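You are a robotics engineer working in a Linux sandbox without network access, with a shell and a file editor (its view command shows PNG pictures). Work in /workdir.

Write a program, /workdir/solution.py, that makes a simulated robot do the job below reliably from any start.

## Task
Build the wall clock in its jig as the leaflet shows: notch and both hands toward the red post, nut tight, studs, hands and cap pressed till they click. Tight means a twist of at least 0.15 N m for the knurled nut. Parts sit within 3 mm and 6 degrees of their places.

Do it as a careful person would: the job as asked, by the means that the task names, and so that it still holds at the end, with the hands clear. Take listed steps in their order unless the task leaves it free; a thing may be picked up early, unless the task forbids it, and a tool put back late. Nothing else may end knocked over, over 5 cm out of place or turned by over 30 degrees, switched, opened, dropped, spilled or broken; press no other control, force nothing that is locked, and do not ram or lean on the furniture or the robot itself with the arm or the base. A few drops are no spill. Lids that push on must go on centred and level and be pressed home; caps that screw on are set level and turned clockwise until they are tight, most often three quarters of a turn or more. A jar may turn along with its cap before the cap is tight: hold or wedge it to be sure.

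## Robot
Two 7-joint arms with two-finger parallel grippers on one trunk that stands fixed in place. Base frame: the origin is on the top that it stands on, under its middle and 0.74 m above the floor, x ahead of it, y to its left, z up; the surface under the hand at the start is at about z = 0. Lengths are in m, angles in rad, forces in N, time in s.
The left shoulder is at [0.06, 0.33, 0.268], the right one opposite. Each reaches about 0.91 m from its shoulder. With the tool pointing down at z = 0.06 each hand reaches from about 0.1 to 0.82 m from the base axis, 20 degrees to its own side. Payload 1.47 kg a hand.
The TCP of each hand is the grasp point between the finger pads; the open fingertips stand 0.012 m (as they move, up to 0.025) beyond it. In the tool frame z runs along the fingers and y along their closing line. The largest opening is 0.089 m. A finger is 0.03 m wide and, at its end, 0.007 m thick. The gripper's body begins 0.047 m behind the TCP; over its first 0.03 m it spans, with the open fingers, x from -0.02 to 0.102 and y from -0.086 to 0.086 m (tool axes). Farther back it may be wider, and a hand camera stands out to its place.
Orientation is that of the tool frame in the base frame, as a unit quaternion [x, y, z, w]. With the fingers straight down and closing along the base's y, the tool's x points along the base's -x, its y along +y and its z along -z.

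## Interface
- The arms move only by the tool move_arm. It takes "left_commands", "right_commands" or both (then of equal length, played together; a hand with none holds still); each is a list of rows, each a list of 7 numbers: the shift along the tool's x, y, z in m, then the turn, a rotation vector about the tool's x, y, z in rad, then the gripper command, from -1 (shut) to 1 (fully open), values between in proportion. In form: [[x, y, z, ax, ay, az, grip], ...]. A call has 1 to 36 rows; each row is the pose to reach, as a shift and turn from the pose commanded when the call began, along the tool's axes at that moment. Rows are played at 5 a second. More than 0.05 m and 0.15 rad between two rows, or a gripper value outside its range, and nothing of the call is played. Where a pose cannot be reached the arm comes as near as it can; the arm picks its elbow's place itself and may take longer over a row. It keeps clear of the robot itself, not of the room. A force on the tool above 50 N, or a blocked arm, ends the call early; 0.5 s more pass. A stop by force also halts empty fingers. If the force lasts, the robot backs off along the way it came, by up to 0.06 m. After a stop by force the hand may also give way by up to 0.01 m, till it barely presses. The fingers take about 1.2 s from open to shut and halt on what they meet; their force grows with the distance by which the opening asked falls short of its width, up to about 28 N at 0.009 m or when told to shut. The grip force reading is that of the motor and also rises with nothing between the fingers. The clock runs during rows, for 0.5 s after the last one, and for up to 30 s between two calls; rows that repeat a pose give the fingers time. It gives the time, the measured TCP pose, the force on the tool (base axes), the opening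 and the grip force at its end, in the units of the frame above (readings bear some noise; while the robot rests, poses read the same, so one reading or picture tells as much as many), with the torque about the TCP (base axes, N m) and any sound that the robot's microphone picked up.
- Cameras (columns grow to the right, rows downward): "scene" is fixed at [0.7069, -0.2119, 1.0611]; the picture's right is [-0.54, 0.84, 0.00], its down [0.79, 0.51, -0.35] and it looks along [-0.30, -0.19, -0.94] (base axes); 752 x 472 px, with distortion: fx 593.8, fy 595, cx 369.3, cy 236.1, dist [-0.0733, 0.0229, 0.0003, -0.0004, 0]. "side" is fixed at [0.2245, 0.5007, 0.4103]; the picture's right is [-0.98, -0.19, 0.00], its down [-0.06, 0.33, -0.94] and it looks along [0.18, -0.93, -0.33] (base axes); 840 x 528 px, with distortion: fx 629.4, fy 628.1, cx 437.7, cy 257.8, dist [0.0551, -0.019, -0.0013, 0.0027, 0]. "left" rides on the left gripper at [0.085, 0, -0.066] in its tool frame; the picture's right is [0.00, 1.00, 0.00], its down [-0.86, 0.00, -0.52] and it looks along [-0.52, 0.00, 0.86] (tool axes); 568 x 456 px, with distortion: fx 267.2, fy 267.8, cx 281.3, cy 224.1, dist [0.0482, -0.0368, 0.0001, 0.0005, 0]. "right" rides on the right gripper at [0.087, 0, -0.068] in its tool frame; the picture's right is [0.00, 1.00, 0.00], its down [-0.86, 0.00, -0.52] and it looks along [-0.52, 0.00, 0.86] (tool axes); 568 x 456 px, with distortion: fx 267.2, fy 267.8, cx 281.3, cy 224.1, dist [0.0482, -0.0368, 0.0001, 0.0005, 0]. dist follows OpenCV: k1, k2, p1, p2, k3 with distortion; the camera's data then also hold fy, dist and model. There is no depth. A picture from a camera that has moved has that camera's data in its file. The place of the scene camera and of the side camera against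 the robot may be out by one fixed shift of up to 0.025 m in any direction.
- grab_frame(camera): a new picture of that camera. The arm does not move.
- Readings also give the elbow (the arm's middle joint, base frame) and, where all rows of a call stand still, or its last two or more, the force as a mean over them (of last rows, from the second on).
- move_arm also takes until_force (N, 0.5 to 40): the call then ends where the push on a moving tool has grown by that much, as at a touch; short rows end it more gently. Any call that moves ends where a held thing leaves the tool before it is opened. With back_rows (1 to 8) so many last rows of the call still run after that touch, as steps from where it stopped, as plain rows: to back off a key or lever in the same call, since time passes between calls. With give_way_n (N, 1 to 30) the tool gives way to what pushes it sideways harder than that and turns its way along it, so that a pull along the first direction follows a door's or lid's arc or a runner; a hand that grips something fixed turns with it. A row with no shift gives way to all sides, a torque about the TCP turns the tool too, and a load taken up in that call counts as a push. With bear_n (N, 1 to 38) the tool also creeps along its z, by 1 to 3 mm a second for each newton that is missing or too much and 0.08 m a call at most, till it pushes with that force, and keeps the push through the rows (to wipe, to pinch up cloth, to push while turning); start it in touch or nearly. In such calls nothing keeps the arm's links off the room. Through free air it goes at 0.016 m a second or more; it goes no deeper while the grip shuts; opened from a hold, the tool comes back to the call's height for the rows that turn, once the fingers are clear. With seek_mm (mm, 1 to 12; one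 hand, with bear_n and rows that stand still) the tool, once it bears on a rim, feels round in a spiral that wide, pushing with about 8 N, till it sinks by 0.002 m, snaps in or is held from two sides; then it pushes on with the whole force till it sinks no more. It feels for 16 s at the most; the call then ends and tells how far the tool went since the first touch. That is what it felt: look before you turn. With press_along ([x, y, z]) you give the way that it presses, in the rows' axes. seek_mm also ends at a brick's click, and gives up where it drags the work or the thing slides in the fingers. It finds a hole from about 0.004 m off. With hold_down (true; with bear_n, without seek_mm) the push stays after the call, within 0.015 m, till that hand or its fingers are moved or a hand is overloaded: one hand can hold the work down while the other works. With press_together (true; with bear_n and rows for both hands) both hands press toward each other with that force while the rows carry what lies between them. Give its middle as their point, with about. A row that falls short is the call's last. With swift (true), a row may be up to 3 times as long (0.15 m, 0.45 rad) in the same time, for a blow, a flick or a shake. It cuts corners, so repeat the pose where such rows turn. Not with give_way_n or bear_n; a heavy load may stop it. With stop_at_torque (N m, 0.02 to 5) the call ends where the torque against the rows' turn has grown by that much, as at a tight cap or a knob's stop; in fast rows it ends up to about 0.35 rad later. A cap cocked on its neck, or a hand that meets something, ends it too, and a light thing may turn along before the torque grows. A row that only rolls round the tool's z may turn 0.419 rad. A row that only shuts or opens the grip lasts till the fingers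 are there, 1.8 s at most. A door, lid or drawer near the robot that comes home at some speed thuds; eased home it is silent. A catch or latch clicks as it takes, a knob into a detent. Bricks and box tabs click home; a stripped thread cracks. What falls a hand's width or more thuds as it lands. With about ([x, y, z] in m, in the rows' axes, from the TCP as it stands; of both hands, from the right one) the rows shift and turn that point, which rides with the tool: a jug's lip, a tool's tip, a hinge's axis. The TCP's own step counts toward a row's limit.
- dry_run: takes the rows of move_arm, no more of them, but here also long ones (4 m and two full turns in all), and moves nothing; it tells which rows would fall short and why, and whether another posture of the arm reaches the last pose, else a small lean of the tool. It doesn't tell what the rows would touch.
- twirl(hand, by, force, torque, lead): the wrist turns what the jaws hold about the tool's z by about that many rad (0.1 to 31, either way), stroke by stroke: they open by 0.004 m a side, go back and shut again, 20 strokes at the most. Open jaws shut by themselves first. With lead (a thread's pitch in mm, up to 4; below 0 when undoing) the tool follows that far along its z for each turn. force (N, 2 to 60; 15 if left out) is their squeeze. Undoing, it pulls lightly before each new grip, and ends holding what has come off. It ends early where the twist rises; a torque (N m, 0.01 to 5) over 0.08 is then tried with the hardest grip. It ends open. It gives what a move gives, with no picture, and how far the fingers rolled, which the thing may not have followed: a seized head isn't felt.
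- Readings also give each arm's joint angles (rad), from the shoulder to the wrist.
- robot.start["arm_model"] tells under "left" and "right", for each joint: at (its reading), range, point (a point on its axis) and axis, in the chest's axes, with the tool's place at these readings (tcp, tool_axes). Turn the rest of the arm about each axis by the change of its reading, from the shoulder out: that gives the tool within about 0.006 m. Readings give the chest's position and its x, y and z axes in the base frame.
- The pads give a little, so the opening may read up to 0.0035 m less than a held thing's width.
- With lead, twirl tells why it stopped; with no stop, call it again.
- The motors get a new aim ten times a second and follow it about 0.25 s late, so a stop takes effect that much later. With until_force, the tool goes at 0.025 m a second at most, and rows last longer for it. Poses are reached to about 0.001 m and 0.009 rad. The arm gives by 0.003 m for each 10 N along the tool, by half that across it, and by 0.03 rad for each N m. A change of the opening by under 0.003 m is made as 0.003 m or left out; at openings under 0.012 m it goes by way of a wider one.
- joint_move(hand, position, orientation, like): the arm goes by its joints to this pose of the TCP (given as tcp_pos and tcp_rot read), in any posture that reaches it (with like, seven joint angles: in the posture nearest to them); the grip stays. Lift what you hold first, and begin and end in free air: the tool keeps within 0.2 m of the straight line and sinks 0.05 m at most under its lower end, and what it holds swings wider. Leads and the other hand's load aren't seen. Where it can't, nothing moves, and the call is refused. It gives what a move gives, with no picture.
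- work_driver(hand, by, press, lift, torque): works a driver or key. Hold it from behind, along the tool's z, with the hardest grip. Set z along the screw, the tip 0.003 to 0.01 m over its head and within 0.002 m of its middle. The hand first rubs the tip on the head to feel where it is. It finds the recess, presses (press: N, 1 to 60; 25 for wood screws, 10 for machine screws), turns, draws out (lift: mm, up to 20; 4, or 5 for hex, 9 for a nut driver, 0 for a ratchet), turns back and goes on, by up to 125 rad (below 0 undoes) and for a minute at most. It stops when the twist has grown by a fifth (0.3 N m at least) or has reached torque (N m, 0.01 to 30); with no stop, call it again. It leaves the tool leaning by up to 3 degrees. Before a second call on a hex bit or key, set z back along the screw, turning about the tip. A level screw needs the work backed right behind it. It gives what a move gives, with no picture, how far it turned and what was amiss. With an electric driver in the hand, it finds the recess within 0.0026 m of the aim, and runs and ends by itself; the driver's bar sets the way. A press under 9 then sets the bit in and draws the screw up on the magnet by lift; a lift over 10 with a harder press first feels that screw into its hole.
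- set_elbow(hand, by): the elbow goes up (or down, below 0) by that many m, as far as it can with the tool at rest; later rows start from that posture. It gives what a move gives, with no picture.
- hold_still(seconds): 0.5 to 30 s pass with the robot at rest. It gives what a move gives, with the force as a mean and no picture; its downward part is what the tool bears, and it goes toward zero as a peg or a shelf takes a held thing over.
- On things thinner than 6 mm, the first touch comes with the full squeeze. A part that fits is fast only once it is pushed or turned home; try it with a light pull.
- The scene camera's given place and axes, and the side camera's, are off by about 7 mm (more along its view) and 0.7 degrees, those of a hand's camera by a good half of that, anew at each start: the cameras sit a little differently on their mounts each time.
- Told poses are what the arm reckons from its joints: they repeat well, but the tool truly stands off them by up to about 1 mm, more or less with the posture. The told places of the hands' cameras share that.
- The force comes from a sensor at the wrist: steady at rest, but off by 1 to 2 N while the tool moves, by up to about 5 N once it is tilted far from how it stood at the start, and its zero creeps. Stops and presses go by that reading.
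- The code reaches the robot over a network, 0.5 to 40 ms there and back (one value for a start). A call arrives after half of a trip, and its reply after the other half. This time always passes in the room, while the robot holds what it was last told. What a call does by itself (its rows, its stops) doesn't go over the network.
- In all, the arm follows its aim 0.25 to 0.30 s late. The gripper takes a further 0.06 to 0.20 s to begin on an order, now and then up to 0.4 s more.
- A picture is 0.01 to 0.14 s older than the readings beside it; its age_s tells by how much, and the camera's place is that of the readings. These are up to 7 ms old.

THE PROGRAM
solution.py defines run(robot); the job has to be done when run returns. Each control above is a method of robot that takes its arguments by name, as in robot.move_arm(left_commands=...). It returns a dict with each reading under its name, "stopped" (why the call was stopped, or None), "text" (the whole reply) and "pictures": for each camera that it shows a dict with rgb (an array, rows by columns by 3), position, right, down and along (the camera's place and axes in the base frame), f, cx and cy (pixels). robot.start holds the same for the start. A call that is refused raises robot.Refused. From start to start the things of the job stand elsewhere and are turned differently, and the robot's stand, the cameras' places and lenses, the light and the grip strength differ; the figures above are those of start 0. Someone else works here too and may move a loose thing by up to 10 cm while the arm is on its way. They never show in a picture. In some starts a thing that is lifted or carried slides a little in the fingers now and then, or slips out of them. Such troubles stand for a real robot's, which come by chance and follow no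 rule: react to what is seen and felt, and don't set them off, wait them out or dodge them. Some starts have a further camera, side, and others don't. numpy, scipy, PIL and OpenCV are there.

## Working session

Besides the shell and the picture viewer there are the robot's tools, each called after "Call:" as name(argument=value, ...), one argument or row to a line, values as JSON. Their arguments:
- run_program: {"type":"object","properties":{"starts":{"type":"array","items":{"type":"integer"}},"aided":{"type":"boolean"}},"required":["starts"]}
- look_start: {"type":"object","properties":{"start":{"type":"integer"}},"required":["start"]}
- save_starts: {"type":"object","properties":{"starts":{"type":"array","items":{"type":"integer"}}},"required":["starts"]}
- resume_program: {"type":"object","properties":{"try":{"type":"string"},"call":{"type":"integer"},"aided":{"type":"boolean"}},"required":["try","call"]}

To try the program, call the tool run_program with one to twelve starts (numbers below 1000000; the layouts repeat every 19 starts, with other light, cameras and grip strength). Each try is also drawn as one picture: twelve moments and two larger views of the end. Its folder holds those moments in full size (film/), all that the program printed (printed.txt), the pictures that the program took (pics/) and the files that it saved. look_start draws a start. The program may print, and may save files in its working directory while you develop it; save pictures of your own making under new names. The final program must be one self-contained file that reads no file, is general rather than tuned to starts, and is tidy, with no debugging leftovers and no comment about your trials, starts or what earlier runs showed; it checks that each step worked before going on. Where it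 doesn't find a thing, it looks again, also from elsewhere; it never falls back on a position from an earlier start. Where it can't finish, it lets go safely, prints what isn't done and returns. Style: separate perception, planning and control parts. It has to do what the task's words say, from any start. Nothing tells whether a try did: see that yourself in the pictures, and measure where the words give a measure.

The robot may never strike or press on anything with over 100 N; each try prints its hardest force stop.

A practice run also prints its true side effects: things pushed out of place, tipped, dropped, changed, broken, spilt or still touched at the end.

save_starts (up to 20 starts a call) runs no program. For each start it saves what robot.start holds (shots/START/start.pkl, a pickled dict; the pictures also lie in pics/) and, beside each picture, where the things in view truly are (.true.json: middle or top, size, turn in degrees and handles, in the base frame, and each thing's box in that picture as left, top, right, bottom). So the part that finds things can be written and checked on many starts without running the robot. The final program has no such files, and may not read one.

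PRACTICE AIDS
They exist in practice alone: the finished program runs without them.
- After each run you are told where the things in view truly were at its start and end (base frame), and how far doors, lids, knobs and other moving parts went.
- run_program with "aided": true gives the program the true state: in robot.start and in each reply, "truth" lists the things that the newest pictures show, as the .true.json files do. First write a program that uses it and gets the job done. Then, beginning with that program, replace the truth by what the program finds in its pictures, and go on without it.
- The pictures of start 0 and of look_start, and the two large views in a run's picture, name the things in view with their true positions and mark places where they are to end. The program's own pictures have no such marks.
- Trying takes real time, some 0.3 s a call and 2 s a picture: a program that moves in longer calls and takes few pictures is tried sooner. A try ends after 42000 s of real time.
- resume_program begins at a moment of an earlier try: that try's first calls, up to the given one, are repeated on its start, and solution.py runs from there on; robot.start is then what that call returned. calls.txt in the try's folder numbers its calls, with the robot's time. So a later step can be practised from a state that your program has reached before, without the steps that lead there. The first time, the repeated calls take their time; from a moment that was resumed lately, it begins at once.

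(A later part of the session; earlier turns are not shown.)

```bash
cd /workdir && cat src/20_perception.py src/22_silhouettes.py src/24_search.py
```

```text
# ======================================================================================================================
# Perception
# ======================================================================================================================

class View:
    """A picture and the camera that took it. `mount` corrects the camera's told place; `tool` is the hand it rides on."""

    def __init__(self, picture, mount=np.eye(4), tool=None, opening=FULL_OPENING):
        self.image = np.asarray(picture["rgb"], np.float32)
        self.size = np.array(self.image.shape[1::-1])
        axes = np.array([picture["right"], picture["down"], picture["along"]], float).T
        self.told = make_pose(picture["position"], Rotation.from_matrix(axes).as_matrix())
        self.pose = self.told @ mount
        self.focal = np.array([picture["f"], picture.get("fy", picture["f"])], float)
        self.centre = np.array([picture["cx"], picture["cy"]], float)
        self.distortion = np.array(picture.get("dist", np.zeros(5)), float)
        self.tool, self.opening = tool, opening

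    @property
    def eye(self):
        return self.pose[:3, 3]

    def moved_to(self, tool):
        """The same hand camera with the tool elsewhere, to tell beforehand what it would see."""
        view = copy.copy(self)
        view.tool, view.pose = tool, tool @ inverse(self.tool) @ self.pose
        return view

    def project(self, points, pose=None):
        """Pixels of points in the base frame; those behind or far beside the camera land outside the picture."""
        pose = self.pose if pose is None else pose
        local = (np.asarray(points, float) - pose[:3, 3]) @ pose[:3, :3]
        depth = np.maximum(local[..., 2], np.hypot(local[..., 0], local[..., 1]) / 1.7 + 1e-9)
        x, y = local[..., 0] / depth, local[..., 1] / depth
        k1, k2, p1, p2, k3 = self.distortion
        square = x * x + y * y
        capped = np.minimum(square, 1.9)
        radial = 1 + capped * (k1 + capped * (k2 + capped * k3))
        return np.stack([x * radial + 2 * p1 * x * y + p2 * (square + 2 * x * x),
                         y * radial + 2 * p2 * x * y + p1 * (square + 2 * y * y)], -1) * self.focal + self.centre

    def rays(self, pixels):
        pixels = np.asarray(pixels, float)
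        flat = cv2.undistortPoints(((pixels - self.centre) / self.focal).reshape(-1, 1, 2), np.eye(3), self.distortion)
        return unit(np.c_[flat.reshape(-1, 2), np.ones(len(flat))] @ self.pose[:3, :3].T).reshape(*pixels.shape[:-1], 3)

    def on_level(self, pixels, height):
        rays = self.rays(pixels)
        return self.eye + rays * ((height - self.eye[2]) / np.minimum(rays[..., 2], -1e-6))[..., None]

    def scale(self, point):
        """Pixels per metre at a point."""
        return self.focal[0] / max((point - self.eye) @ self.pose[:3, 2], 0.02)

    @cached_property
    def cues(self):
        return colour_cues(self)

    def on_grid(self, cue, points, cell):
        """A colour cue at the points of a grid, averaged over cells of this size."""
        blur = 0.3 * cell * self.focal[0] / max(self.eye[2] * 1.2, 0.1)
        return sample(cv2.GaussianBlur(self.cues[cue], (0, 0), blur), self.project(points))

    def open_area(self, margin=0.002):
        """1 where the gripper does not stand in the picture, else 0."""
        area = np.ones(self.image.shape[:2], np.float32)
        if self.tool is not None:
            balls = gripper_balls(self.opening)
            balls = balls[(balls[:, 2] > -0.08) & (balls[:, 0] < 0.03)]
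            centres = place(self.tool, balls[:, :3])
            for centre, pixel, radius in zip(centres, self.project(centres), balls[:, 3]):
                cv2.circle(area, tuple(np.round(pixel).astype(int).tolist()),
                           int(1.1 * (radius + margin) * self.scale(centre)), 0, -1)
        return area

    def sees(self, points, solids, margin=0.002, growth=-0.0003):
        """Which points lie in the picture, with neither the gripper nor a solid in front."""
        points = np.asarray(points, float)
        return (sample(self.open_area(margin), self.project(points)) > 0.99) & ~hidden(solids, self.eye, points, growth)


def sample(image, pixels):
    """Interpolated values of an image at pixels of any shape; 0 outside."""
    flat = np.asarray(pixels, np.float32).reshape(-1, 2)
    padded = np.pad(flat, ((0, -len(flat) % 512), (0, 0))).reshape(-1, 512, 2) if len(flat) else np.zeros((1, 1, 2), "f")
    values = cv2.remap(image, padded, None, cv2.INTER_LINEAR, borderMode=cv2.BORDER_CONSTANT)
    return values.reshape(-1, *image.shape[2:])[:len(flat)].reshape(*np.shape(pixels)[:-1], *image.shape[2:])


# ----------------------------------------------------------------------------------------------------------------------
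# Fitting the edges of a known shape to pictures
# ----------------------------------------------------------------------------------------------------------------------

class Outline:
    """The edges of a shape, in the shape's own frame."""

    def __init__(self, spacing):
        self.spacing = spacing
        self.fixed, self.columns = [], []

    def line(self, start, end):
        start, end = np.array(start, float), np.array(end, float)
        count = max(2, int(np.linalg.norm(end - start) / self.spacing))
        shares = (np.arange(count)[:, None] + 0.5) / count
        self.fixed.append((start + shares * (end - start), np.tile(unit(end - start), (count, 1))))
        return self

    def polygon(self, corners, z):
        for start, end in zip(corners, [*corners[1:], corners[0]]):
            self.line((*start, z), (*end, z))
        return self

    def rectangle(self, low, high, z):
        return self.polygon([(low[0], low[1]), (high[0], low[1]), (high[0], high[1]), (low[0], high[1])], z)

    def circle(self, centre, radius, z, start=0.0, end=2 * np.pi):
        count = max(int(radius * (end - start) / self.spacing), int(2.6 * (end - start)), 2)
        angles = start + (np.arange(count) + 0.5) / count * (end - start)
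        cos, sin = np.cos(angles), np.sin(angles)
        self.fixed.append((np.c_[centre[0] + radius * cos, centre[1] + radius * sin, 0 * cos + z], np.c_[-sin, cos, 0 * cos]))
        return self

    def column(self, centre, radius, low, high):
        """The two sides of an upright cylinder, which depend on where it is seen from."""
        self.columns.append((np.array([*centre, 0.0]), radius, low, high))
        return self

    def seen_from(self, eye):
        """Points on the edges and their directions; every edge runs counter-clockwise round what it bounds."""
        parts = list(self.fixed)
        for centre, radius, low, high in self.columns:
            away = (eye - centre)[:2]
            if np.linalg.norm(away) > 2 * radius:
                count = max(3, int(2 * (high - low) / self.spacing))
                heights = low + (np.arange(count)[:, None] + 0.5) / count * (high - low)
                for side in (-1, 1):
                    yaw = np.arctan2(away[1], away[0]) + side * np.arccos(radius / np.linalg.norm(away))
                    parts.append((centre + radius * heading(yaw) + heights * Z, np.tile(side * Z, (count, 1))))
        self.ids = np.concatenate([np.full(len(p[0]), i) for i, p in enumerate(parts)])  #DBG
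        return np.concatenate([part[0] for part in parts]), np.concatenate([part[1] for part in parts])


class Edges:
    """The visible edge points of an outline in one view, and where the picture shows them."""

    def __init__(self, view, outline, pose, solids, image=None, margin=0.002):
        points, directions = outline.seen_from(place(inverse(pose), view.eye))
        seen = view.sees(place(pose, points), solids, margin)
        self.view, self.points, self.directions = view, points[seen], directions[seen]
        self.image = view.image if image is None else image
        self.found = self.normals = self.weights = None
        self.ids = outline.ids[seen]  #DBG

    def contrast(self, pixels, normals):
        """The step in colour across edges with these normals."""
        along = normals[..., ::-1] * (1, -1)
        step = sum(sample(self.image, pixels + 0.75 * normals + slide * along)
                   - sample(self.image, pixels - 0.75 * normals + slide * along) for slide in (-1.0, 0.0, 1.0)) / 3
        inside = np.all((pixels > 2) & (pixels < self.view.size - 3), -1)
        return (np.maximum(step, 0) if self.image.ndim == 2 else np.linalg.norm(step, axis=-1)) * inside

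    def projected(self, pose, camera=None):
        pixels = self.view.project(place(pose, self.points), camera)
        along = self.view.project(place(pose, self.points + 1e-4 * self.directions), camera) - pixels + 1e-9
        return pixels, unit(along[:, ::-1] * (1, -1))

    def best_shift(self, pose, reach):
        """The shift in the picture, of at most `reach` pixels, at which the edges match best, and that match."""
        pixels, normals = self.projected(pose)
        steps = np.arange(-reach, reach + 0.1, 1.0 if reach < 12 else 1.5)
        shifts = np.stack(np.meshgrid(steps, steps), -1).reshape(-1, 1, 2)
        every = slice(None, None, len(pixels) // 200 + 1)
        match = np.minimum(self.contrast(pixels[every] + shifts, normals[every]), 14).mean(1)
        return shifts[np.argmax(match), 0], match.max()

    def search(self, pose, reach, camera=None, shift=0.0):
        """Looks across each edge point, `reach` pixels either way, for the nearest clear edge."""
        pixels, self.normals = self.projected(pose, camera)
        pixels = pixels + shift
        offsets = np.arange(-reach - 0.5, reach + 0.6, 0.5)
        strength = self.contrast(pixels[:, None] + offsets[:, None] * self.normals[:, None], self.normals[:, None])
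        left, middle, right = strength[:, :-2], strength[:, 1:-1], strength[:, 2:]
        merit = np.sqrt(middle) * ((middle >= left) & (middle > right)) * np.exp(-0.5 * (offsets[1:-1] / reach) ** 2)
        rows, best = np.arange(len(pixels)), np.argmax(merit, 1)
        left, middle, right = left[rows, best], middle[rows, best], right[rows, best]
        fine = np.clip((right - left) / np.maximum(2 * middle - left - right, 1e-6) / 2, -0.5, 0.5)
        self.found = pixels + (offsets[1:-1][best] + 0.5 * fine)[:, None] * self.normals
        self.weights = np.clip((middle - 3) / 14, 0, 1) * (merit[rows, best] > 0)

    def errors(self, pose, camera=None):
        return ((self.view.project(place(pose, self.points), camera) - self.found) * self.normals).sum(1)

    def support(self, pose, camera=None, within=0.8):
        """The share of the edge points that the picture bears out."""
        return float(np.mean((np.abs(self.errors(pose, camera)) < within) & (self.weights > 0.2))) if len(self.points) else 0.0


def refine(edge_sets, model, spreads, reaches=(4, 2.5, 1.5), shifts=None):
    """Finds the parameters for which `model` (parameters, index of the view -> pose, camera pose) fits the edges.

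    `spreads` tells how far each parameter is likely to be from 0."""
    spreads = np.array(spreads, float)
    values = np.zeros(len(spreads))
    for stage, reach in enumerate(reaches):
        for index, edges in enumerate(edge_sets):
            pose, camera = model(values * spreads, index)
            edges.search(pose, reach, camera, shifts[index] if shifts and not stage else 0.0)
        weights = np.concatenate([edges.weights for edges in edge_sets])

        def errors(trial):
            return np.concatenate([edges.errors(*model(trial * spreads, index)) for index, edges in enumerate(edge_sets)])

        for iteration in range(5):
            error = errors(values)
            if iteration in (0, 2):
                slope = np.stack([errors(values + 1e-3 * step) - error for step in np.eye(len(values))], 1) / 1e-3
            tolerance = 0.3 * reach if stage or iteration or not shifts else 1e3
            trust = 2.0 * weights / (1 + (error / tolerance) ** 2)
            values -= np.linalg.solve(slope.T @ (slope * trust[:, None]) + np.eye(len(values)), slope.T @ (trust * error) + values)
    return values * spreads


def fit_outline(views, outline, guess, solids=(), spreads=(0.004, 0.004, 0.001, 0.001, 0.001, 0.05), reach=0, filter=None,
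                reaches=(4, 2.5, 1.5), margin=0.002):
    """The pose near the guess at which an outline fits the views, and the share of its edges that was found."""
    edge_sets = [Edges(view, outline, guess, solids, filter and filter(view), margin) for view in views]
    edge_sets = [edges for edges in edge_sets if len(edges.points) >= 8]
    if not edge_sets:
        return guess, 0.0
    shifts = [edges.best_shift(guess, reach)[0] for edges in edge_sets] if reach else None
    change = refine(edge_sets, lambda p, index: (guess @ make_pose(p[:3], p[3:]), None), spreads, reaches, shifts)
    pose = guess @ make_pose(change[:3], change[3:])
    _LOG['edges'] = (edge_sets, pose)  #DBG
    return pose, float(np.average([edges.support(pose) for edges in edge_sets], weights=[len(e.points) for e in edge_sets]))


def jig_outline():
    outline = Outline(0.004).rectangle(PLATE_LOW, PLATE_HIGH, PLATE_HIGH[2])
    for half in (HOUSING_HALF, POCKET_HALF):
        outline.rectangle((-half, -half), (half, half), HOUSING_TOP)
    for post in POSTS:
        outline.circle(post, POST_RADIUS, POST_TOP).column(post, POST_RADIUS, 0.02, POST_TOP - 0.002)
    return outline.column(RED_POST, RED_POST_RADIUS, 0.015, RED_POST_TOP - 0.002)


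def board_outline():
    outline = Outline(0.004).rectangle(np.negative(BOARD_HALF), BOARD_HALF, BOARD_TOP)
    for hole in BOARD_HOLES:
        outline.circle(hole, 0.0028, BOARD_TOP)
    for (x, y), half in RIDGES:
        for side, end in itertools.product((-1, 1), repeat=2):
            outline.line((x + end * 0.011, y + side * half, RIDGE_TOP), (x + end * 0.018, y + side * half, RIDGE_TOP))
    return outline


def face_outline():
    """The edges of the clock face; its frame lies in its top, with x toward the notch."""
    outline = Outline(0.004).circle((0, 0), FACE_RADIUS, 0, 0.07, 2 * np.pi - 0.07)
    outline.spacing = 0.0015
    for hole in STUD_HOLES:
        outline.circle(hole, 0.0056, 0).circle(hole, 0.0031, 0)
    corners = [(FACE_RADIUS, NOTCH_HALF_WIDTH, 0), (NOTCH_ROOT, NOTCH_HALF_WIDTH, 0),
               (NOTCH_ROOT, -NOTCH_HALF_WIDTH, 0), (FACE_RADIUS, -NOTCH_HALF_WIDTH, 0)]
    for start, end in zip(corners, corners[1:]):
        outline.line(start, end)
    return outline


def part_outline(part):
    outline = Outline(0.0012)
    if part.hole:
        outline.circle((0, 0), part.hole, part.height)
    if part is not HANGER:
        outline.circle((0, 0), part.radius, part.height)
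    for (start, end), side in itertools.product(zip(part.blade, part.blade[1:]), (-1, 1)):
        start, end = (np.array([x, side * y, 0.0018]) for x, y in (start, end))
        if part is HANGER:
            if start[1] == end[1]:
                outline.line(start, end)
        elif start[0] > 0:
            outline.line(start + max(0.009 - start[0], 0) * unit(end - start), end)
    if part is HANGER:
        outline.circle((0.042, 0), 0.0033, part.height)
        for x in (part.blade[0][0], part.blade[-1][0]):
            outline.line((x, -0.004, part.height), (x, 0.004, part.height))
    return outline


def calibrate(views, jig):
    """The hand camera's correction and the jig's pose, from views of the jig with the wrist turned in various ways."""
    mount = inverse(views[0].told) @ views[0].pose
    for reach in (21, 0):
        edge_sets = [Edges(view, jig_outline(), jig, jig_solids(jig), margin=0.008 if reach else 0.003) for view in views]
        shifts = [edges.best_shift(jig, reach)[0] for edges in edge_sets] if reach else None

        def model(p, index):
            camera = views[index].told @ mount @ make_pose(p[:3], p[3:6])
            return jig @ flat_pose(*p[6:9]), shifted(camera, p[9 + 3 * index:12 + 3 * index])

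        spreads = [0.006] * 3 + [0.012] * 3 + [0.01, 0.01, 0.05] + [0.0002] * 3 * len(views)
        change = refine(edge_sets, model, spreads, (6, 4, 3) if reach else (3, 2, 1.5), shifts)
        support = np.mean([edges.support(*model(change, index)) for index, edges in enumerate(edge_sets)])
        _LOG['calib'] = (edge_sets, [model(change, i) for i in range(len(views))], change)  #DBG
        mount, jig = mount @ make_pose(change[:3], change[3:6]), jig @ flat_pose(*change[6:9])
        for view in views:
            view.pose = view.told @ mount
    return mount, jig, support


# ----------------------------------------------------------------------------------------------------------------------
# Fitting the silhouettes of the small loose parts
# ----------------------------------------------------------------------------------------------------------------------

def yellowness(image):
    """Near 1 on brass, about 0.35 on wood and near 0 on grey, whatever the shade."""
    return 1 - (image[..., 2] + 3) / (image[..., 1] * 0.6 + image[..., 0] * 0.4 + 6)


class Patch:
    """The pixels round a loose part in one view, with the share of each that looks like the part."""

    def __init__(self, view, body, centre, solids):
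        self.view = view
        scale = view.scale(centre) / (unit(centre - view.eye) @ view.pose[:3, 2]) ** 0.5
        reach = (body.reach + 0.006) * scale
        middle = np.round(view.project(centre))
        steps = np.arange(-int(reach), int(reach) + 1)
        pixels = middle + np.stack(np.meshgrid(steps, steps), -1).reshape(-1, 2)
        pixels = pixels[np.linalg.norm(pixels - middle, axis=1) < reach]
        self.pixels = pixels[view.sees(view.on_level(pixels, centre[2]), solids, 0.001, 0.001)]
        self.usable = len(self.pixels) > 0.5 * len(pixels)
        if not self.usable:
            return
        colours = sample(cv2.GaussianBlur(view.image, (0, 0), 0.5), self.pixels)
        distance = np.linalg.norm(self.pixels - middle, axis=1) / scale
        around, within = distance > body.reach + 0.002, distance < 0.8 * body.reach
        if around.sum() < 20 or within.sum() < 12:
            self.usable = False
            return
        value = yellowness(colours) if body.brass else np.log(colours[:, 2] + 5)
        ground = np.percentile(value[around], 70)
        self.contrast = np.percentile(value[within], 75) - ground
        self.share = np.clip((value - ground) / max(self.contrast, 0.1) * 1.3 - 0.15, 0, 1)
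        glint = colours[:, 1] > 1.12 * np.percentile(colours[around, 1], 90)
        self.weights = np.where(glint & (self.share < 0.6) & body.brass, 0.05, 1.0)

    def depth_in(self, body, pose):
        """How far each pixel lies inside the body's silhouette; below 0 outside."""
        depth = np.full(len(self.pixels), -np.inf)
        for piece in body.pieces:
            hull = cv2.convexHull(self.view.project(place(pose, body.rings(piece))).astype("f"))[:, 0].astype(float)
            inward = unit((np.roll(hull, -1, 0) - hull)[:, ::-1] * (-1, 1) + 1e-9)
            depth = np.maximum(depth, (self.pixels @ inward.T - (hull * inward).sum(1)).min(1))
        return depth

    def errors(self, body, pose, softness):
        return (0.5 + 0.5 * np.tanh(self.depth_in(body, pose) / softness) - self.share) * self.weights

    def mismatch(self, body, pose):
        """The pixels in and next to the silhouette that contradict it, as a share of its area."""
        depth = self.depth_in(body, pose)
        wrong = np.maximum(np.abs(self.errors(body, pose, 1.0)) - 0.25, 0) / 0.75
        return float(wrong[depth > -5].sum() / max((depth > 0).sum(), 1))


def fit_body(patches, body, guess, spreads=(0.004, 0.004, 0.004, 0.4, 0.4), steps=(2.5, 1.5, 1.0, 1.0, 1.0)):
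    """The pose near the guess at which a body's silhouette fits the patches, and the mismatch that is left.

    `spreads` tells how far it may shift along the base's axes and tilt about its own."""
    spreads, values = np.array(spreads, float), np.zeros(5)
    nudges = np.array([1e-4, 1e-4, 1e-4, 0.01, 0.01]) / spreads

    def pose_for(trial):
        change = trial * spreads
        return shifted(guess @ turned(np.eye(4), body.middle, (*change[3:], 0)), change[:3])

    for softness in steps:
        def errors(trial):
            return np.concatenate([patch.errors(body, pose_for(trial), softness) for patch in patches]) / 0.6

        error = errors(values)
        slope = np.stack([(errors(values + nudge * axis) - error) / nudge for nudge, axis in zip(nudges, np.eye(5))], 1)
        values -= 1.3 * np.linalg.solve(slope.T @ slope + 1.3 * np.eye(5), slope.T @ error + values)
    pose = pose_for(values)
    return pose, float(np.mean([patch.mismatch(body, pose) for patch in patches]))


def axis_pose(body, middle, axis):
    """The pose that puts a body's middle at a point and its z along an axis."""
    axis = unit(axis)
    across = unit(np.cross(Z, axis)) if abs(axis[2]) < 0.9999 else Y
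    return make_pose(middle, np.array([np.cross(across, axis), across, axis]).T) @ make_pose(-body.middle)


def rest_poses(body, centre, level):
    """The ways in which a body can rest on a level, each with the freedom that is left to it."""
    turns = np.arange(12) * np.pi / 6
    standing, lying = (0.004, 0.004, 0.0007, 0.01, 0.01), (0.004, 0.004, 0.0007, 0.4, 0.01)
    if body is STUD_BODY:
        ways = [(-Z, standing)] + [(heading(turn) - 0.035 * Z, lying) for turn in turns]
    else:
        ways = [(Z, standing)]
    for axis, freedom in ways:
        pose = axis_pose(body, centre, axis)
        yield shifted(pose, (level - body.underside(pose)) * Z), freedom


def locate_body(views, body, centre, level, solids):
    """The pose of a loose part near a point on a level, and the mismatch that is left."""
    pose, freedom = next(rest_poses(body, centre, level))
    for attempt in range(2):
        patches = [Patch(view, body, place(pose, body.middle), solids) for view in views]
        patches = [patch for patch in patches if patch.usable]
        if not patches:
            return pose, 1.0
        if not attempt:
            pose, _ = fit_body(patches, body, pose, freedom, (4, 4, 3, 2))
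    _LOG['patches'] = patches  #DBG
    centre = place(pose, body.middle)

    def best(guesses):
        rough = sorted(((*fit_body(patches, body, *guess, (2.0,)), guess[1]) for guess in guesses), key=lambda fit: fit[1])
        return min((fit_body(patches, body, pose, freedom) for pose, _, freedom in rough[:3]), key=lambda fit: fit[1])

    pose, mismatch = best(rest_poses(body, centre, level))
    if mismatch > 0.06 and len(patches) > 1:
        slants = (0.0,) if body is CAP_BODY else (1.2,) if body is NUT_BODY else (-0.5, 0.5)
        askew = best((axis_pose(body, centre, heading(turn) + slant * Z), (0.004, 0.004, 0.004, 0.4, 0.4))
                     for turn in np.arange(8) * np.pi / 4 for slant in slants)
        if askew[1] < 0.55 * mismatch:
            return askew
    return pose, mismatch


# ----------------------------------------------------------------------------------------------------------------------
# Searching the bench by colour
# ----------------------------------------------------------------------------------------------------------------------

def colour_cues(view):
    """Maps from 0 to 1 that tell how a pixel differs from the wood of the bench, whatever the light's colour."""
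    tone = np.log(cv2.GaussianBlur(view.image, (0, 0), 0.6) + 4)
    area = view.open_area(0.004) * (view.image.min(-1) < 250)
    rows, columns = np.mgrid[4:len(tone):6, 4:tone.shape[1]:6].reshape(2, -1)
    ground = view.on_level(np.c_[columns, rows], 0.0)
    colours = tone[rows, columns][(area[rows, columns] > 0) & (np.linalg.norm(ground - (0.35, 0, 0), axis=1) < 0.8)]
    colours = colours if len(colours) > 50 else tone[rows, columns]
    colours = colours[colours[:, 1] >= np.percentile(colours[:, 1], 35)]
    warmth = colours[:, 0] - colours[:, 2]
    steps = np.arange(0, 1.5, 0.01)
    votes = np.exp(-0.5 * ((warmth - steps[:, None]) / 0.035) ** 2).sum(1)
    commonest = steps[np.argmax(votes * np.exp(3 * np.minimum(steps - np.median(warmth), 0.15)))]
    nearest = np.argsort(np.abs(warmth - commonest))[:len(warmth) // 5 + 1]
    red, green, blue = np.moveaxis(tone - np.median(colours[nearest], 0), -1, 0)
    cues = {"grey": (blue - red - 0.05) / 0.22, "wood": np.minimum(1 - (blue - red - 0.05) / 0.22, 2 + green / 0.7),
            "dark": -(green + 0.2) / 0.8, "pale": np.minimum((blue - red - 0.03) / 0.1, 1.5 + green / 0.6),
            "red": (red - green - 0.15) / 0.4, "teal": (green - red - 0.2) / 0.4}
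    return {name: (np.clip(cue, 0, 1) * area).astype(np.float32) for name, cue in cues.items()}


def ring(radius, z, count=16):
    return [(*(radius * heading(angle))[:2], z) for angle in np.arange(count) * 2 * np.pi / count]


def lattice(xs, ys, z):
    return [(x, y, z) for x in xs for y in ys]


def on_slot(part, xs):
    return [(*place(flat_pose(*part.slot), (x, 0, 0))[:2], RIDGE_TOP + 0.002) for x in xs]


# What shows where on a thing: cue, points in the thing's frame, and how far off the cue may be.
JIG_MARKS = [("grey", lattice((-0.06, -0.02, 0.02, 0.06, 0.1), (-0.06, 0.06), 0.01) + lattice((-0.06, 0.1), (-0.025, 0.025), 0.01), 0),
             ("wood", lattice((-0.05, 0.02, 0.09), (-0.09, 0.09), 0.01) + lattice((-0.09, 0.135), (-0.05, 0.05), 0.01), 0),
             ("grey", lattice((-0.03, 0, 0.03), (-0.03, 0, 0.03), 0.06), 0),
             ("red", [(*RED_POST, z) for z in (0.03, 0.05, 0.07)], 0.006)]
FACE_MARKS = [("grey", ring(0.09, 0.046), 0), ("dark", ring(0.09, 0.046), 0), ("wood", ring(0.115, 0.046), 0),
              ("red", ring(0.058, 0.046), 0.008), ("pale", ring(0.04, 0.046), 0.008)]
BOARD_MARKS = [("teal", on_slot(HOUR, (0, 0.015, 0.035)), 0.004), ("red", on_slot(MINUTE, (0, 0.02, 0.04, 0.055)), 0.004),
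               ("grey", on_slot(HANGER, (0.012, 0.022, 0.032)), 0.004), ("dark", on_slot(RUBBER, (-0.007, 0.007)), 0.004),
               ("wood", lattice((-0.04, 0.02), (-0.09, -0.03, 0.03, 0.09), BOARD_TOP), 0)]
LEAFLET_MARKS = [("pale", lattice((0.012 * LEAFLET_SLOPE,), np.linspace(-0.2, 0.2, 9), 0.012), 0.004),
                 *[("pale", lattice((z * LEAFLET_SLOPE,), np.linspace(-0.2, 0.2, 7), z), 0.008) for z in (0.08, 0.16)],
                 ("wood", lattice((-0.015,), np.linspace(-0.2, 0.2, 9), 0.0), 0),
                 ("wood", lattice((0.02 * LEAFLET_SLOPE,), (-0.23, 0.23), 0.02), 0)]


def search(views, marks, low, high, yaws, frame=np.eye(4), cell=0.005, count=3):
    """The flat poses, within a rectangle of the frame, at which a thing's marks show best: (score, pose), best first."""
    pad = int(max(np.hypot(x, y) for _, points, _ in marks for x, y, _ in points) / cell) + 2
    xs, ys = (np.arange(start - pad * cell, end + pad * cell, cell) for start, end in zip(low, high))
    grid = place(frame, np.stack(np.meshgrid(xs, ys, [0.0], indexing="ij"), -1)[:, :, 0])
    layers = {}
    for name, points, slack in marks:
        for z in {point[2] for point in points}:
            size = 2 * round(slack / cell) + 1
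            layers[name, z, slack] = cv2.dilate(np.max([view.on_grid(name, grid + z * Z, cell) for view in views], 0),
                                                np.ones((size, size), np.uint8))
    best = np.zeros((2, len(xs) - 2 * pad, len(ys) - 2 * pad))
    for yaw in yaws:
        score = 1.0
        for name, points, slack in marks:
            steps = np.round(place(flat_pose(0, 0, yaw), points)[:, :2] / cell).astype(int) + pad
            score = score * (0.1 + sum(layers[name, point[2], slack][i:i + best.shape[1], j:j + best.shape[2]]
                                       for point, (i, j) in zip(points, steps)) / len(points))
        better = score > best[0]
        best[0][better], best[1][better] = score[better], yaw
    found = []
    for _ in range(count):
        i, j = np.unravel_index(np.argmax(best[0]), best[0].shape)
        found.append((best[0, i, j] / 1.1 ** len(marks), frame @ flat_pose(xs[i + pad], ys[j + pad], best[1, i, j])))
        best[0, max(i - 8, 0):i + 9, max(j - 8, 0):j + 9] = 0
    return found
```

```bash
cd /workdir && cat src/30_planning.py src/32_bench.py src/40_control.py
```

```text
# ======================================================================================================================
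# Planning
# ======================================================================================================================

class Kinematics:
    """Forward and inverse kinematics of one arm, for many postures at a time."""

    def __init__(self, start, side):
        model = start["arm_model"][side]
        chest = make_pose(start["chest position"], np.array(start["chest axes"], float).T)
        self.reference = np.array(model["at"], float)
        self.limits = np.array(model["range"], float)
        self.points = place(chest, model["point"])
        self.axes = unit(np.array(model["axis"], float) @ chest[:3, :3].T)
        self.shoulder = self.points[0]
        self.tool = chest @ make_pose(model["tcp"], Rotation.from_matrix(np.array(model["tool_axes"]).T).as_matrix())
        self.cross = np.cross(self.axes[:, None], -np.eye(3))
        elbow, wrist = self.points[3], self.points[5]
        forearm = self.axes[4] * ((elbow - wrist) @ self.axes[4])
        self.link_balls = [(2, self.shoulder + share * (self.points[2] - self.shoulder), 0.075) for share in (0.4, 0.7)]
        self.link_balls += [(3, elbow, 0.105), (3, wrist + 0.85 * forearm, 0.075)]
        self.link_balls += [(4, wrist + share * forearm, 0.06) for share in (0.6, 0.4, 0.2)]
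        self.link_balls += [(5, wrist + share * self.axes[5], 0.048) for share in (-0.04, 0.0, 0.04)]

    def links(self, postures):
        """How each link has moved away from the reference posture: (n, 7, 4, 4)."""
        angles = (np.atleast_2d(postures) - self.reference)[..., None, None]
        steps = np.tile(np.eye(4), (len(angles), 7, 1, 1))
        steps[..., :3, :3] += np.sin(angles) * self.cross + (1 - np.cos(angles)) * (self.cross @ self.cross)
        steps[..., :3, 3] = self.points - np.einsum("njab,jb->nja", steps[..., :3, :3], self.points)
        for joint in range(1, 7):
            steps[:, joint] = steps[:, joint - 1] @ steps[:, joint]
        return steps

    def forward(self, postures):
        return self.links(postures)[:, 6] @ self.tool

    def balls(self, postures, tool_balls):
        """Centres (n, m, 3) and radii (m) of the spheres that fill the arm's links and then the tool."""
        links = self.links(postures)
        tools = links[:, 6] @ self.tool
        on_links = np.stack([links[:, j, :3, :3] @ point + links[:, j, :3, 3] for j, point, _ in self.link_balls], 1)
        on_tool = np.einsum("nab,mb->nma", tools[:, :3, :3], tool_balls[:, :3]) + tools[:, None, :3, 3]
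        return np.concatenate([on_links, on_tool], 1), np.r_[[r for _, _, r in self.link_balls], tool_balls[:, 3]]

    def jacobian(self, links, tips):
        """How the joints move and turn the tool's tip; turns count as the way of a point 0.25 m out."""
        axes = np.einsum("njab,jb->nja", links[..., :3, :3], self.axes)
        points = np.einsum("njab,jb->nja", links[..., :3, :3], self.points) + links[..., :3, 3]
        return np.concatenate([np.cross(axes, tips[:, None] - points), 0.25 * axes], 2).transpose(0, 2, 1)

    def compliance(self, posture):
        """The matrix that tells how far the fingertips give under a force."""
        jacobian = self.jacobian(self.links(posture), place(self.forward(posture)[0], [0.025 * Z]))[0, :3]
        return 1.35e-3 * jacobian @ jacobian.T + 2.2e-4 * np.eye(3)

    def solve(self, targets, seeds, steps=45, settle=0.12):
        """Postures for the target poses, from one seed each, and whether they reach them."""
        postures = np.array(seeds, float)
        low, high = self.limits.T
        for step in range(steps):
            links = self.links(postures)
            tools = links[:, 6] @ self.tool
            error = np.c_[targets[:, :3, 3] - tools[:, :3, 3],
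                          0.25 * turn_of(targets[:, :3, :3] @ tools[:, :3, :3].transpose(0, 2, 1))]
            jacobian = self.jacobian(links, tools[:, :3, 3])
            wish = np.maximum(low + 0.45 - postures, 0) - np.maximum(postures - high + 0.45, 0)
            wish[:, 2] -= settle * (postures[:, 2] - seeds[:, 2])
            wish *= step < steps - 8
            rest = error - np.einsum("nij,nj->ni", jacobian, wish)
            weights = np.linalg.solve(jacobian @ jacobian.transpose(0, 2, 1) + 2e-4 * np.eye(6), rest[..., None])
            change = wish + (jacobian.transpose(0, 2, 1) @ weights)[..., 0]
            change /= np.maximum(1, np.abs(change).max(1, keepdims=True) / 0.4)
            postures = np.clip(postures + change, low + 0.08, high - 0.08)
        return postures, np.linalg.norm(error, axis=1) < 5e-4

    def seeds(self, target):
        """Elbow-up postures that face the target, with the wrist set in various ways."""
        wrist = place(target, (0, 0, -0.25)) - self.shoulder
        facing = np.arctan2(wrist[1], wrist[0]) * np.sign(self.axes[0, 2])
        wrists = [(0.0, 1.2)] if target[2, 2] < -0.8 else [(0.0, 1.2), (0.0, -0.6), (1.5, 1.2), (-1.5, 1.2)]
        shapes = [(0.0, 0.1, swivel, 2.0, roll, pitch) for swivel in (0.0, -0.7, 0.7) for roll, pitch in wrists]
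        if np.hypot(*wrist[:2]) < 0.3:  # close in, the hand hangs under the forearm
            shapes += [(-side * 1.2 * swivel, -0.4, side * swivel, 2.7, -side * (3.1 - swivel), -0.7)
                       for side in (-1, 1) for swivel in (0.4, 0.8)]
        return np.array([(facing + shape[0], *shape[1:], spin) for shape in shapes for spin in (-2.0, 0.0, 2.0)])


class Planner:
    """Finds postures and joint paths that keep the arm, the gripper and its load clear of the room."""

    LINK_MARGIN = 0.012

    def __init__(self, kinematics):
        self.kinematics = kinematics
        self.own_base = [Column(kinematics.shoulder, 0.068, 0, 0.17), Ball(kinematics.shoulder, 0.105)]

    def clearance(self, postures, tool_balls, solids):
        """The least gap between the arm and the solids in each posture; the links count as a little thicker."""
        centres, radii = self.kinematics.balls(postures, tool_balls)
        gaps = distance_to(solids, centres)
        gaps[:, 5:] = np.minimum(gaps[:, 5:], distance_to(self.own_base, centres[:, 5:]))
        gaps[:, :len(self.kinematics.link_balls)] -= self.LINK_MARGIN
        return (gaps - radii).min(1)

    def strain(self, postures):
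        """How awkward postures are: elbow swung out, joints near their limits, arm stretched."""
        low, high = self.kinematics.limits.T
        room = np.minimum(postures - low, high - postures)
        return (0.6 * postures[:, 2] ** 2 + 12 * (np.maximum(0.45 - room, 0) ** 2).sum(1)
                + 6 * np.maximum(0.75 - postures[:, 3], 0) ** 2)

    def postures(self, chains, tool_balls, solids, near, margin=0.0):
        """For each chain of poses that the arm is to pass in one sweep: (cost, postures), or (inf, None)."""
        chains = np.array(chains)
        seeds = [self.kinematics.seeds(chain[0]) for chain in chains]
        owner = np.repeat(np.arange(len(chains)), [len(group) for group in seeds])
        postures, cost, found = np.concatenate(seeds), np.zeros(len(owner)), []
        for stage in range(chains.shape[1]):
            before = postures
            postures, good = self.kinematics.solve(chains[owner, stage], before, steps=20 if stage else 45)
            if stage:
                good &= np.abs(postures - before).max(1) < 1.0
            if good.any():
                good[good] = self.clearance(postures[good], tool_balls, solids) > margin
            found = [earlier[good] for earlier in found + [postures]]
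            owner, postures = owner[good], postures[good]
            cost = np.maximum(cost[good], self.strain(postures))
            if not len(owner):
                return [(np.inf, None)] * len(chains)
        cost += 0.03 * np.abs(found[0] - near).sum(1)
        best = [(np.inf, None)] * len(chains)
        for index in np.argsort(-cost):
            best[owner[index]] = (cost[index], [stage[index] for stage in found])
        return best

    def path(self, start, goal, tool_balls, solids, margin=0.012):
        """Postures between which straight joint moves lead from start to goal, or None."""
        at_start, at_goal = self.clearance(np.array([start, goal]), tool_balls, solids) - 0.001

        def free(first, last):
            line = np.linspace(first, last, int(np.abs(last - first).max() / 0.035) + 2)
            needed = np.minimum(margin, np.minimum(at_start + 0.02 * np.abs(line - start).max(1),
                                                   at_goal + 0.02 * np.abs(line - goal).max(1)))
            return bool(np.all(self.clearance(line, tool_balls, solids) > needed))

        if free(start, goal):
            return [start, goal]
        for rise in (0.04, 0.1, 0.18, 0.28):
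            ends = np.array([start, goal])
            above, reached = self.kinematics.solve(make_pose(rise * Z) @ self.kinematics.forward(ends), ends)
            route = [start, *above[reached], goal]
            if all(free(*leg) for leg in zip(route, route[1:])):
                return self.shorten(route, free)
        return self.explore(start, goal, free)

    def explore(self, start, goal, free):
        """Grows a random tree from either end until the two meet."""
        random = np.random.default_rng(0)
        low, high = self.kinematics.limits.T
        low = np.maximum(low + 0.1, np.minimum(start, goal) - 0.9)
        high = np.minimum(high - 0.1, np.maximum(start, goal) + 0.9)
        trees = [[[start]], [[goal]]]
        for attempt in range(700):
            mine, other = trees[attempt % 2], trees[1 - attempt % 2]
            aim = random.uniform(low, high)
            branch = min(mine, key=lambda route: np.linalg.norm(route[-1] - aim))
            node = branch[-1] + (aim - branch[-1]) * min(1, random.uniform(0.2, 1.0) / np.linalg.norm(aim - branch[-1]))
            if not free(branch[-1], node):
                continue
            mine.append(branch + [node])
            partner = min(other, key=lambda route: np.linalg.norm(route[-1] - node))
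            if free(node, partner[-1]):
                route = mine[-1] + partner[::-1]
                return self.shorten(route[::-1] if attempt % 2 else route, free)
        return None

    @staticmethod
    def shorten(route, free):
        short, index = [route[0]], 0
        while index < len(route) - 1:
            index = next(ahead for ahead in range(len(route) - 1, index, -1)
                         if ahead == index + 1 or free(route[index], route[ahead]))
            short.append(route[index])
        return short


def viewpoint(target, distance, azimuth, elevation):
    """The tool pose from which the hand camera sees a target, well clear of the fingers in the picture."""
    tool = hand_down(np.zeros(3), azimuth, np.pi / 2 - elevation - CAMERA_SLANT + 0.21)
    eye = target + distance * (heading(azimuth) * np.cos(elevation) + Z * np.sin(elevation))
    return shifted(tool, eye - place(tool, CAMERA_PLACE))


def leaflet_solid(leaflet, spare=0.0):
    length = LEAFLET_TOP * np.hypot(1, LEAFLET_SLOPE)
    return Box.spanning(leaflet @ make_pose(turn=np.arctan(LEAFLET_SLOPE) * Y),
                        (-0.003, -LEAFLET_HALF_WIDTH - 0.005 - spare, 0), (0.2, LEAFLET_HALF_WIDTH + 0.005 + spare, length + 0.01))


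class Bench:
    """What is known of the things on the bench. The work area is laid out in the jig's frame."""

    AREA_LOW, AREA_HIGH = (-0.31, -0.58), (0.31, 0.4)

    def __init__(self, jig):
        self.jig = jig
        self.board = self.leaflet = self.stand = None
        self.face = None  # while it lies on its stand
        self.dial = None  # the face once it is in the jig
        self.fittings = []  # what has been mounted above the face
        self.loose = []
        self.other_arm = []

    def room(self):
        """The bench top, the robot's trunk, and the space round the work area, which is taken to be occupied."""
        return [Box.spanning(np.eye(4), (-2, -2, -1), (2, 2, 0)),
                Column(np.zeros(2), 0.05, 0, 1), Column(np.zeros(2), 0.085, 0, 0.12),
                Box.spanning(self.jig, (0.46, -2, 0), (1, 2, 2)),
                Box.spanning(self.jig, (-0.1, 0.42, 0), (1, 2, 0.06)), Box.spanning(self.jig, (-0.12, 0.58, 0), (1, 2, 0.3))]

    def things(self):
        """The things of the job, apart from the loose parts."""
        solids = jig_solids(self.jig) + self.fittings
        if self.board is not None:
            solids += board_solids(self.board)
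        if self.leaflet is not None:
            solids.append(leaflet_solid(self.leaflet))
        if self.stand is not None:
            solids.append(Column(self.stand, STAND_RADIUS, 0, STAND_TOP))
        for face in (self.face, self.dial):
            if face is not None:
                solids.append(Column(face[:2, 3], FACE_RADIUS, face[2, 3] - FACE_THICKNESS, face[2, 3]))
        return solids

    def obstacles(self, but=()):
        solids = self.room() + self.things() + self.other_arm
        solids += [Ball(item.centre, item.reach) for item in self.loose if not any(item is other for other in but)]
        if self.leaflet is None:
            solids.append(leaflet_solid(self.jig @ flat_pose(0.12, 0), 0.15))
        if self.board is None or self.stand is None:
            solids.append(Box.spanning(self.jig, (*self.AREA_LOW, 0), (*self.AREA_HIGH, 0.05)))
        return solids

    def level(self, points, ceiling=0.2):
        """The height of the highest surface under the points, below a ceiling."""
        points = np.asarray(points, float)
        level = np.zeros(points.shape[:-1])
        for solid in self.things():
            if isinstance(solid, Column):
                top = solid.high
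            elif solid.pose[2, 2] > 0.999:
                top = solid.pose[2, 3] + solid.half[2]
            else:
                continue
            inside = solid.distance(points * (1, 1, 0) + (top - 0.0005) * Z) < 0
            level = np.where(inside & (top < ceiling), np.maximum(level, top), level)
        return level


# ======================================================================================================================
# Control
# ======================================================================================================================

class Arm:
    """Moves one arm and keeps its latest readings."""

    def __init__(self, robot, side):
        self.robot, self.side = robot, side
        self.reply = robot.start
        self.kinematics = Kinematics(robot.start, side)
        self.planner = Planner(self.kinematics)
        self.aim = self.pose
        self.grip = self.grip_for(self.opening)

    @property
    def pose(self):
        return make_pose(self.reading("tcp_pos"), Rotation.from_quat(self.reading("tcp_rot")).as_matrix())

    @property
    def posture(self):
        return self.reading("joint angles")

    @property
    def opening(self):
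        return float(self.reading("gripper_width"))

    @property
    def force(self):
        return self.reading("wrist_force")

    def reading(self, name):
        return np.array(self.reply[f"{self.side}_{name}"], float)

    @staticmethod
    def grip_for(opening):
        return float(np.clip(2 * opening / FULL_OPENING - 1, -1, 1))

    def call(self, control, aim, **arguments):
        """Runs a control and keeps track of the commanded pose, from which the next rows count."""
        _LOG['calls'] += 1  #DBG
        self.reply = getattr(self.robot, control)(**arguments)
        _LOG['t'] = self.reply['t']  #DBG
        miss = np.eye(4) if aim is None else inverse(aim) @ self.pose
        off_course = np.linalg.norm(miss[:3, 3]) > 0.0016 or np.linalg.norm(turn_of(miss)) > 0.02
        self.aim = self.pose if aim is None or off_course else aim
        log('   ', control, {k: v for k, v in arguments.items() if 'commands' not in k and k not in ('position', 'orientation', 'like', 'hand')} or '', 'p', mm(self.pose[:3, 3]), 'OFF %s %.3f' % (mm(miss[:3, 3]), np.linalg.norm(turn_of(miss))) if off_course else '', 'F', self.force, 'w', mm(self.opening), ' | '.join(l for l in self.reply['text'].split('\n') if not l.startswith(('t:', 'left_', 'right_', 'chest')) and 'joints allow' not in l))  #DBG
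        if 'hook' in _LOG: _LOG['hook'](self)  #DBG
        return self.reply

    def play(self, poses, **options):
        """Passes the poses, one a row."""
        back = inverse(self.aim)
        rows = [[*map(float, (back @ pose)[:3, 3]), *map(float, turn_of(back @ pose)), self.grip] for pose in poses]
        return self.call("move_arm", poses[-1], **{f"{self.side}_commands": rows}, **options)

    def line(self, target, stride=0.03, swing=0.12, about=(0, 0, 0)):
        """Poses that lead from the commanded pose to the target while the tool's point `about` goes straight."""
        start, end = self.aim @ make_pose(about), target @ make_pose(about)
        step = inverse(start) @ end
        shift, turn = step[:3, 3], turn_of(step)
        count = int(np.ceil(max(np.linalg.norm(shift) / stride, np.linalg.norm(turn) / swing, 1)))
        count = max(min(count, 34), int(np.linalg.norm(shift) / 0.04) + 1, int(np.linalg.norm(turn) / 0.13) + 1)
        return [start @ make_pose(shift * share, turn * share) @ make_pose(-np.array(about))
                for share in np.arange(1, count + 1) / count]

    def move(self, target, stride=0.03, swing=0.12, about=(0, 0, 0), rest=0, **options):
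        """Goes straight to the target pose and tells whether it got there."""
        poses = self.line(target, stride, swing, about)
        reply = self.play(poses + poses[-1:] * rest, **options)
        return not reply["stopped"] and np.linalg.norm(self.pose[:3, 3] - target[:3, 3]) < 0.003

    def shift(self, shift, **options):
        return self.move(shifted(self.aim, shift), **options)

    def settle(self, target, away, tolerance=0.00025, about=(0, 0, 0)):
        """Comes up to the target from `away` again and again until the tool's point `about` lands squarely on it."""
        axis, wanted = unit(away), place(target, about)
        aim = target
        for attempt in range(8):
            self.play(self.line(shifted(aim, away)) + [aim, aim])
            miss = place(self.pose, about) - wanted
            across = miss - axis * (miss @ axis)
            if np.linalg.norm(across) < tolerance * (1 + attempt / 6):
                break
            aim = shifted(aim, -across * (0.8 if np.linalg.norm(across) > 0.0006 else 0.35))
        return miss

    def touch(self, shift, force=3.0, stride=0.001):
        """Feels along the shift and tells whether it met something."""
        target = shifted(self.aim, shift)
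        start = self.aim
        touched = bool(self.play(self.line(target, stride), until_force=force)["stopped"])
        if touched:
            way = unit(shift)
            self.aim = shifted(start, way * ((self.pose[:3, 3] - start[:3, 3]) @ way))
        return touched

    def press(self, force, travel):
        """Bears down from a touch, step by step and without sideways load, then eases off.

        It ends at a snap, at the force, or when the tool has sunk by `travel`, and tells whether it heard the snap."""
        start, unloaded = self.aim, self.force
        compliance = self.kinematics.compliance(self.posture)
        load, snapped = np.zeros(3), False
        for _ in range(20):
            aim = shifted(self.aim, compliance @ (load * (0.7, 0.7, 0) - 4 * Z))
            reply = self.play([aim] * 3)
            load, snapped = self.force - unloaded, "snap" in reply["text"]
            log('  press', load, mm(self.pose[:3, 3] - start[:3, 3]), snapped, [k for k in reply if not k.startswith(('left', 'right'))] if snapped else '')  #DBG
            if reply["stopped"]:
                break
            self.aim = aim
            if snapped or load[2] > force or start[2, 3] - self.pose[2, 3] > travel:
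                break
        self.move(start, stride=0.005)
        return snapped

    def set_opening(self, opening):
        self.grip = self.grip_for(opening)
        self.play([self.aim])

    def wait(self, seconds=0.6):
        self.call("hold_still", self.aim, seconds=seconds)

    def follow(self, route, target):
        """Passes the postures of a route by joint moves and ends at the target pose; a refused leg is halved."""
        stops = []
        for first, last in zip(route, route[1:]):
            ends = self.kinematics.forward(np.linspace(first, last, 5))[:, :3, 3]
            length = np.linalg.norm(np.diff(ends, axis=0), axis=1).sum()
            sag = min(ends[0, 2], ends[-1, 2]) - ends[:, 2].min()
            count = int(max(length / 0.4, np.abs(last - first)[:6].max() / 1.3, min(sag / 0.02, 2))) + 1
            stops += list(np.linspace(first, last, count + 1)[1:])
        for _ in range(len(stops) + 30):
            pose = self.kinematics.forward(stops[0])[0] if len(stops) > 1 else target
            try:
                self.call("joint_move", pose, hand=self.side, position=[*map(float, pose[:3, 3])],
                          orientation=[*map(float, Rotation.from_matrix(pose[:3, :3]).as_quat())],
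                          like=[*map(float, stops[0])])
            except self.robot.Refused as refusal:
                log('refused', refusal, self.posture, stops[0])  #DBG
                if np.abs(stops[0] - self.posture).max() < 0.15:
                    return False
                stops.insert(0, (stops[0] + self.posture) / 2)
                continue
            stray = np.abs(self.posture - stops.pop(0)).max()
            if stray > 0.25: log('POSTURE differs', stray, self.posture)  #DBG
            if self.reply["stopped"] or (stops and stray > 0.6):
                return False
            if not stops:
                return True
        return False

    def picture(self, camera=None):
        camera = camera or self.side
        _LOG['calls'] += 1  #DBG
        self.grabbed = self.robot.grab_frame(camera=camera)  #DBG
        return self.grabbed["pictures"][camera]  #DBG
        return self.robot.grab_frame(camera=camera)["pictures"][camera]
```

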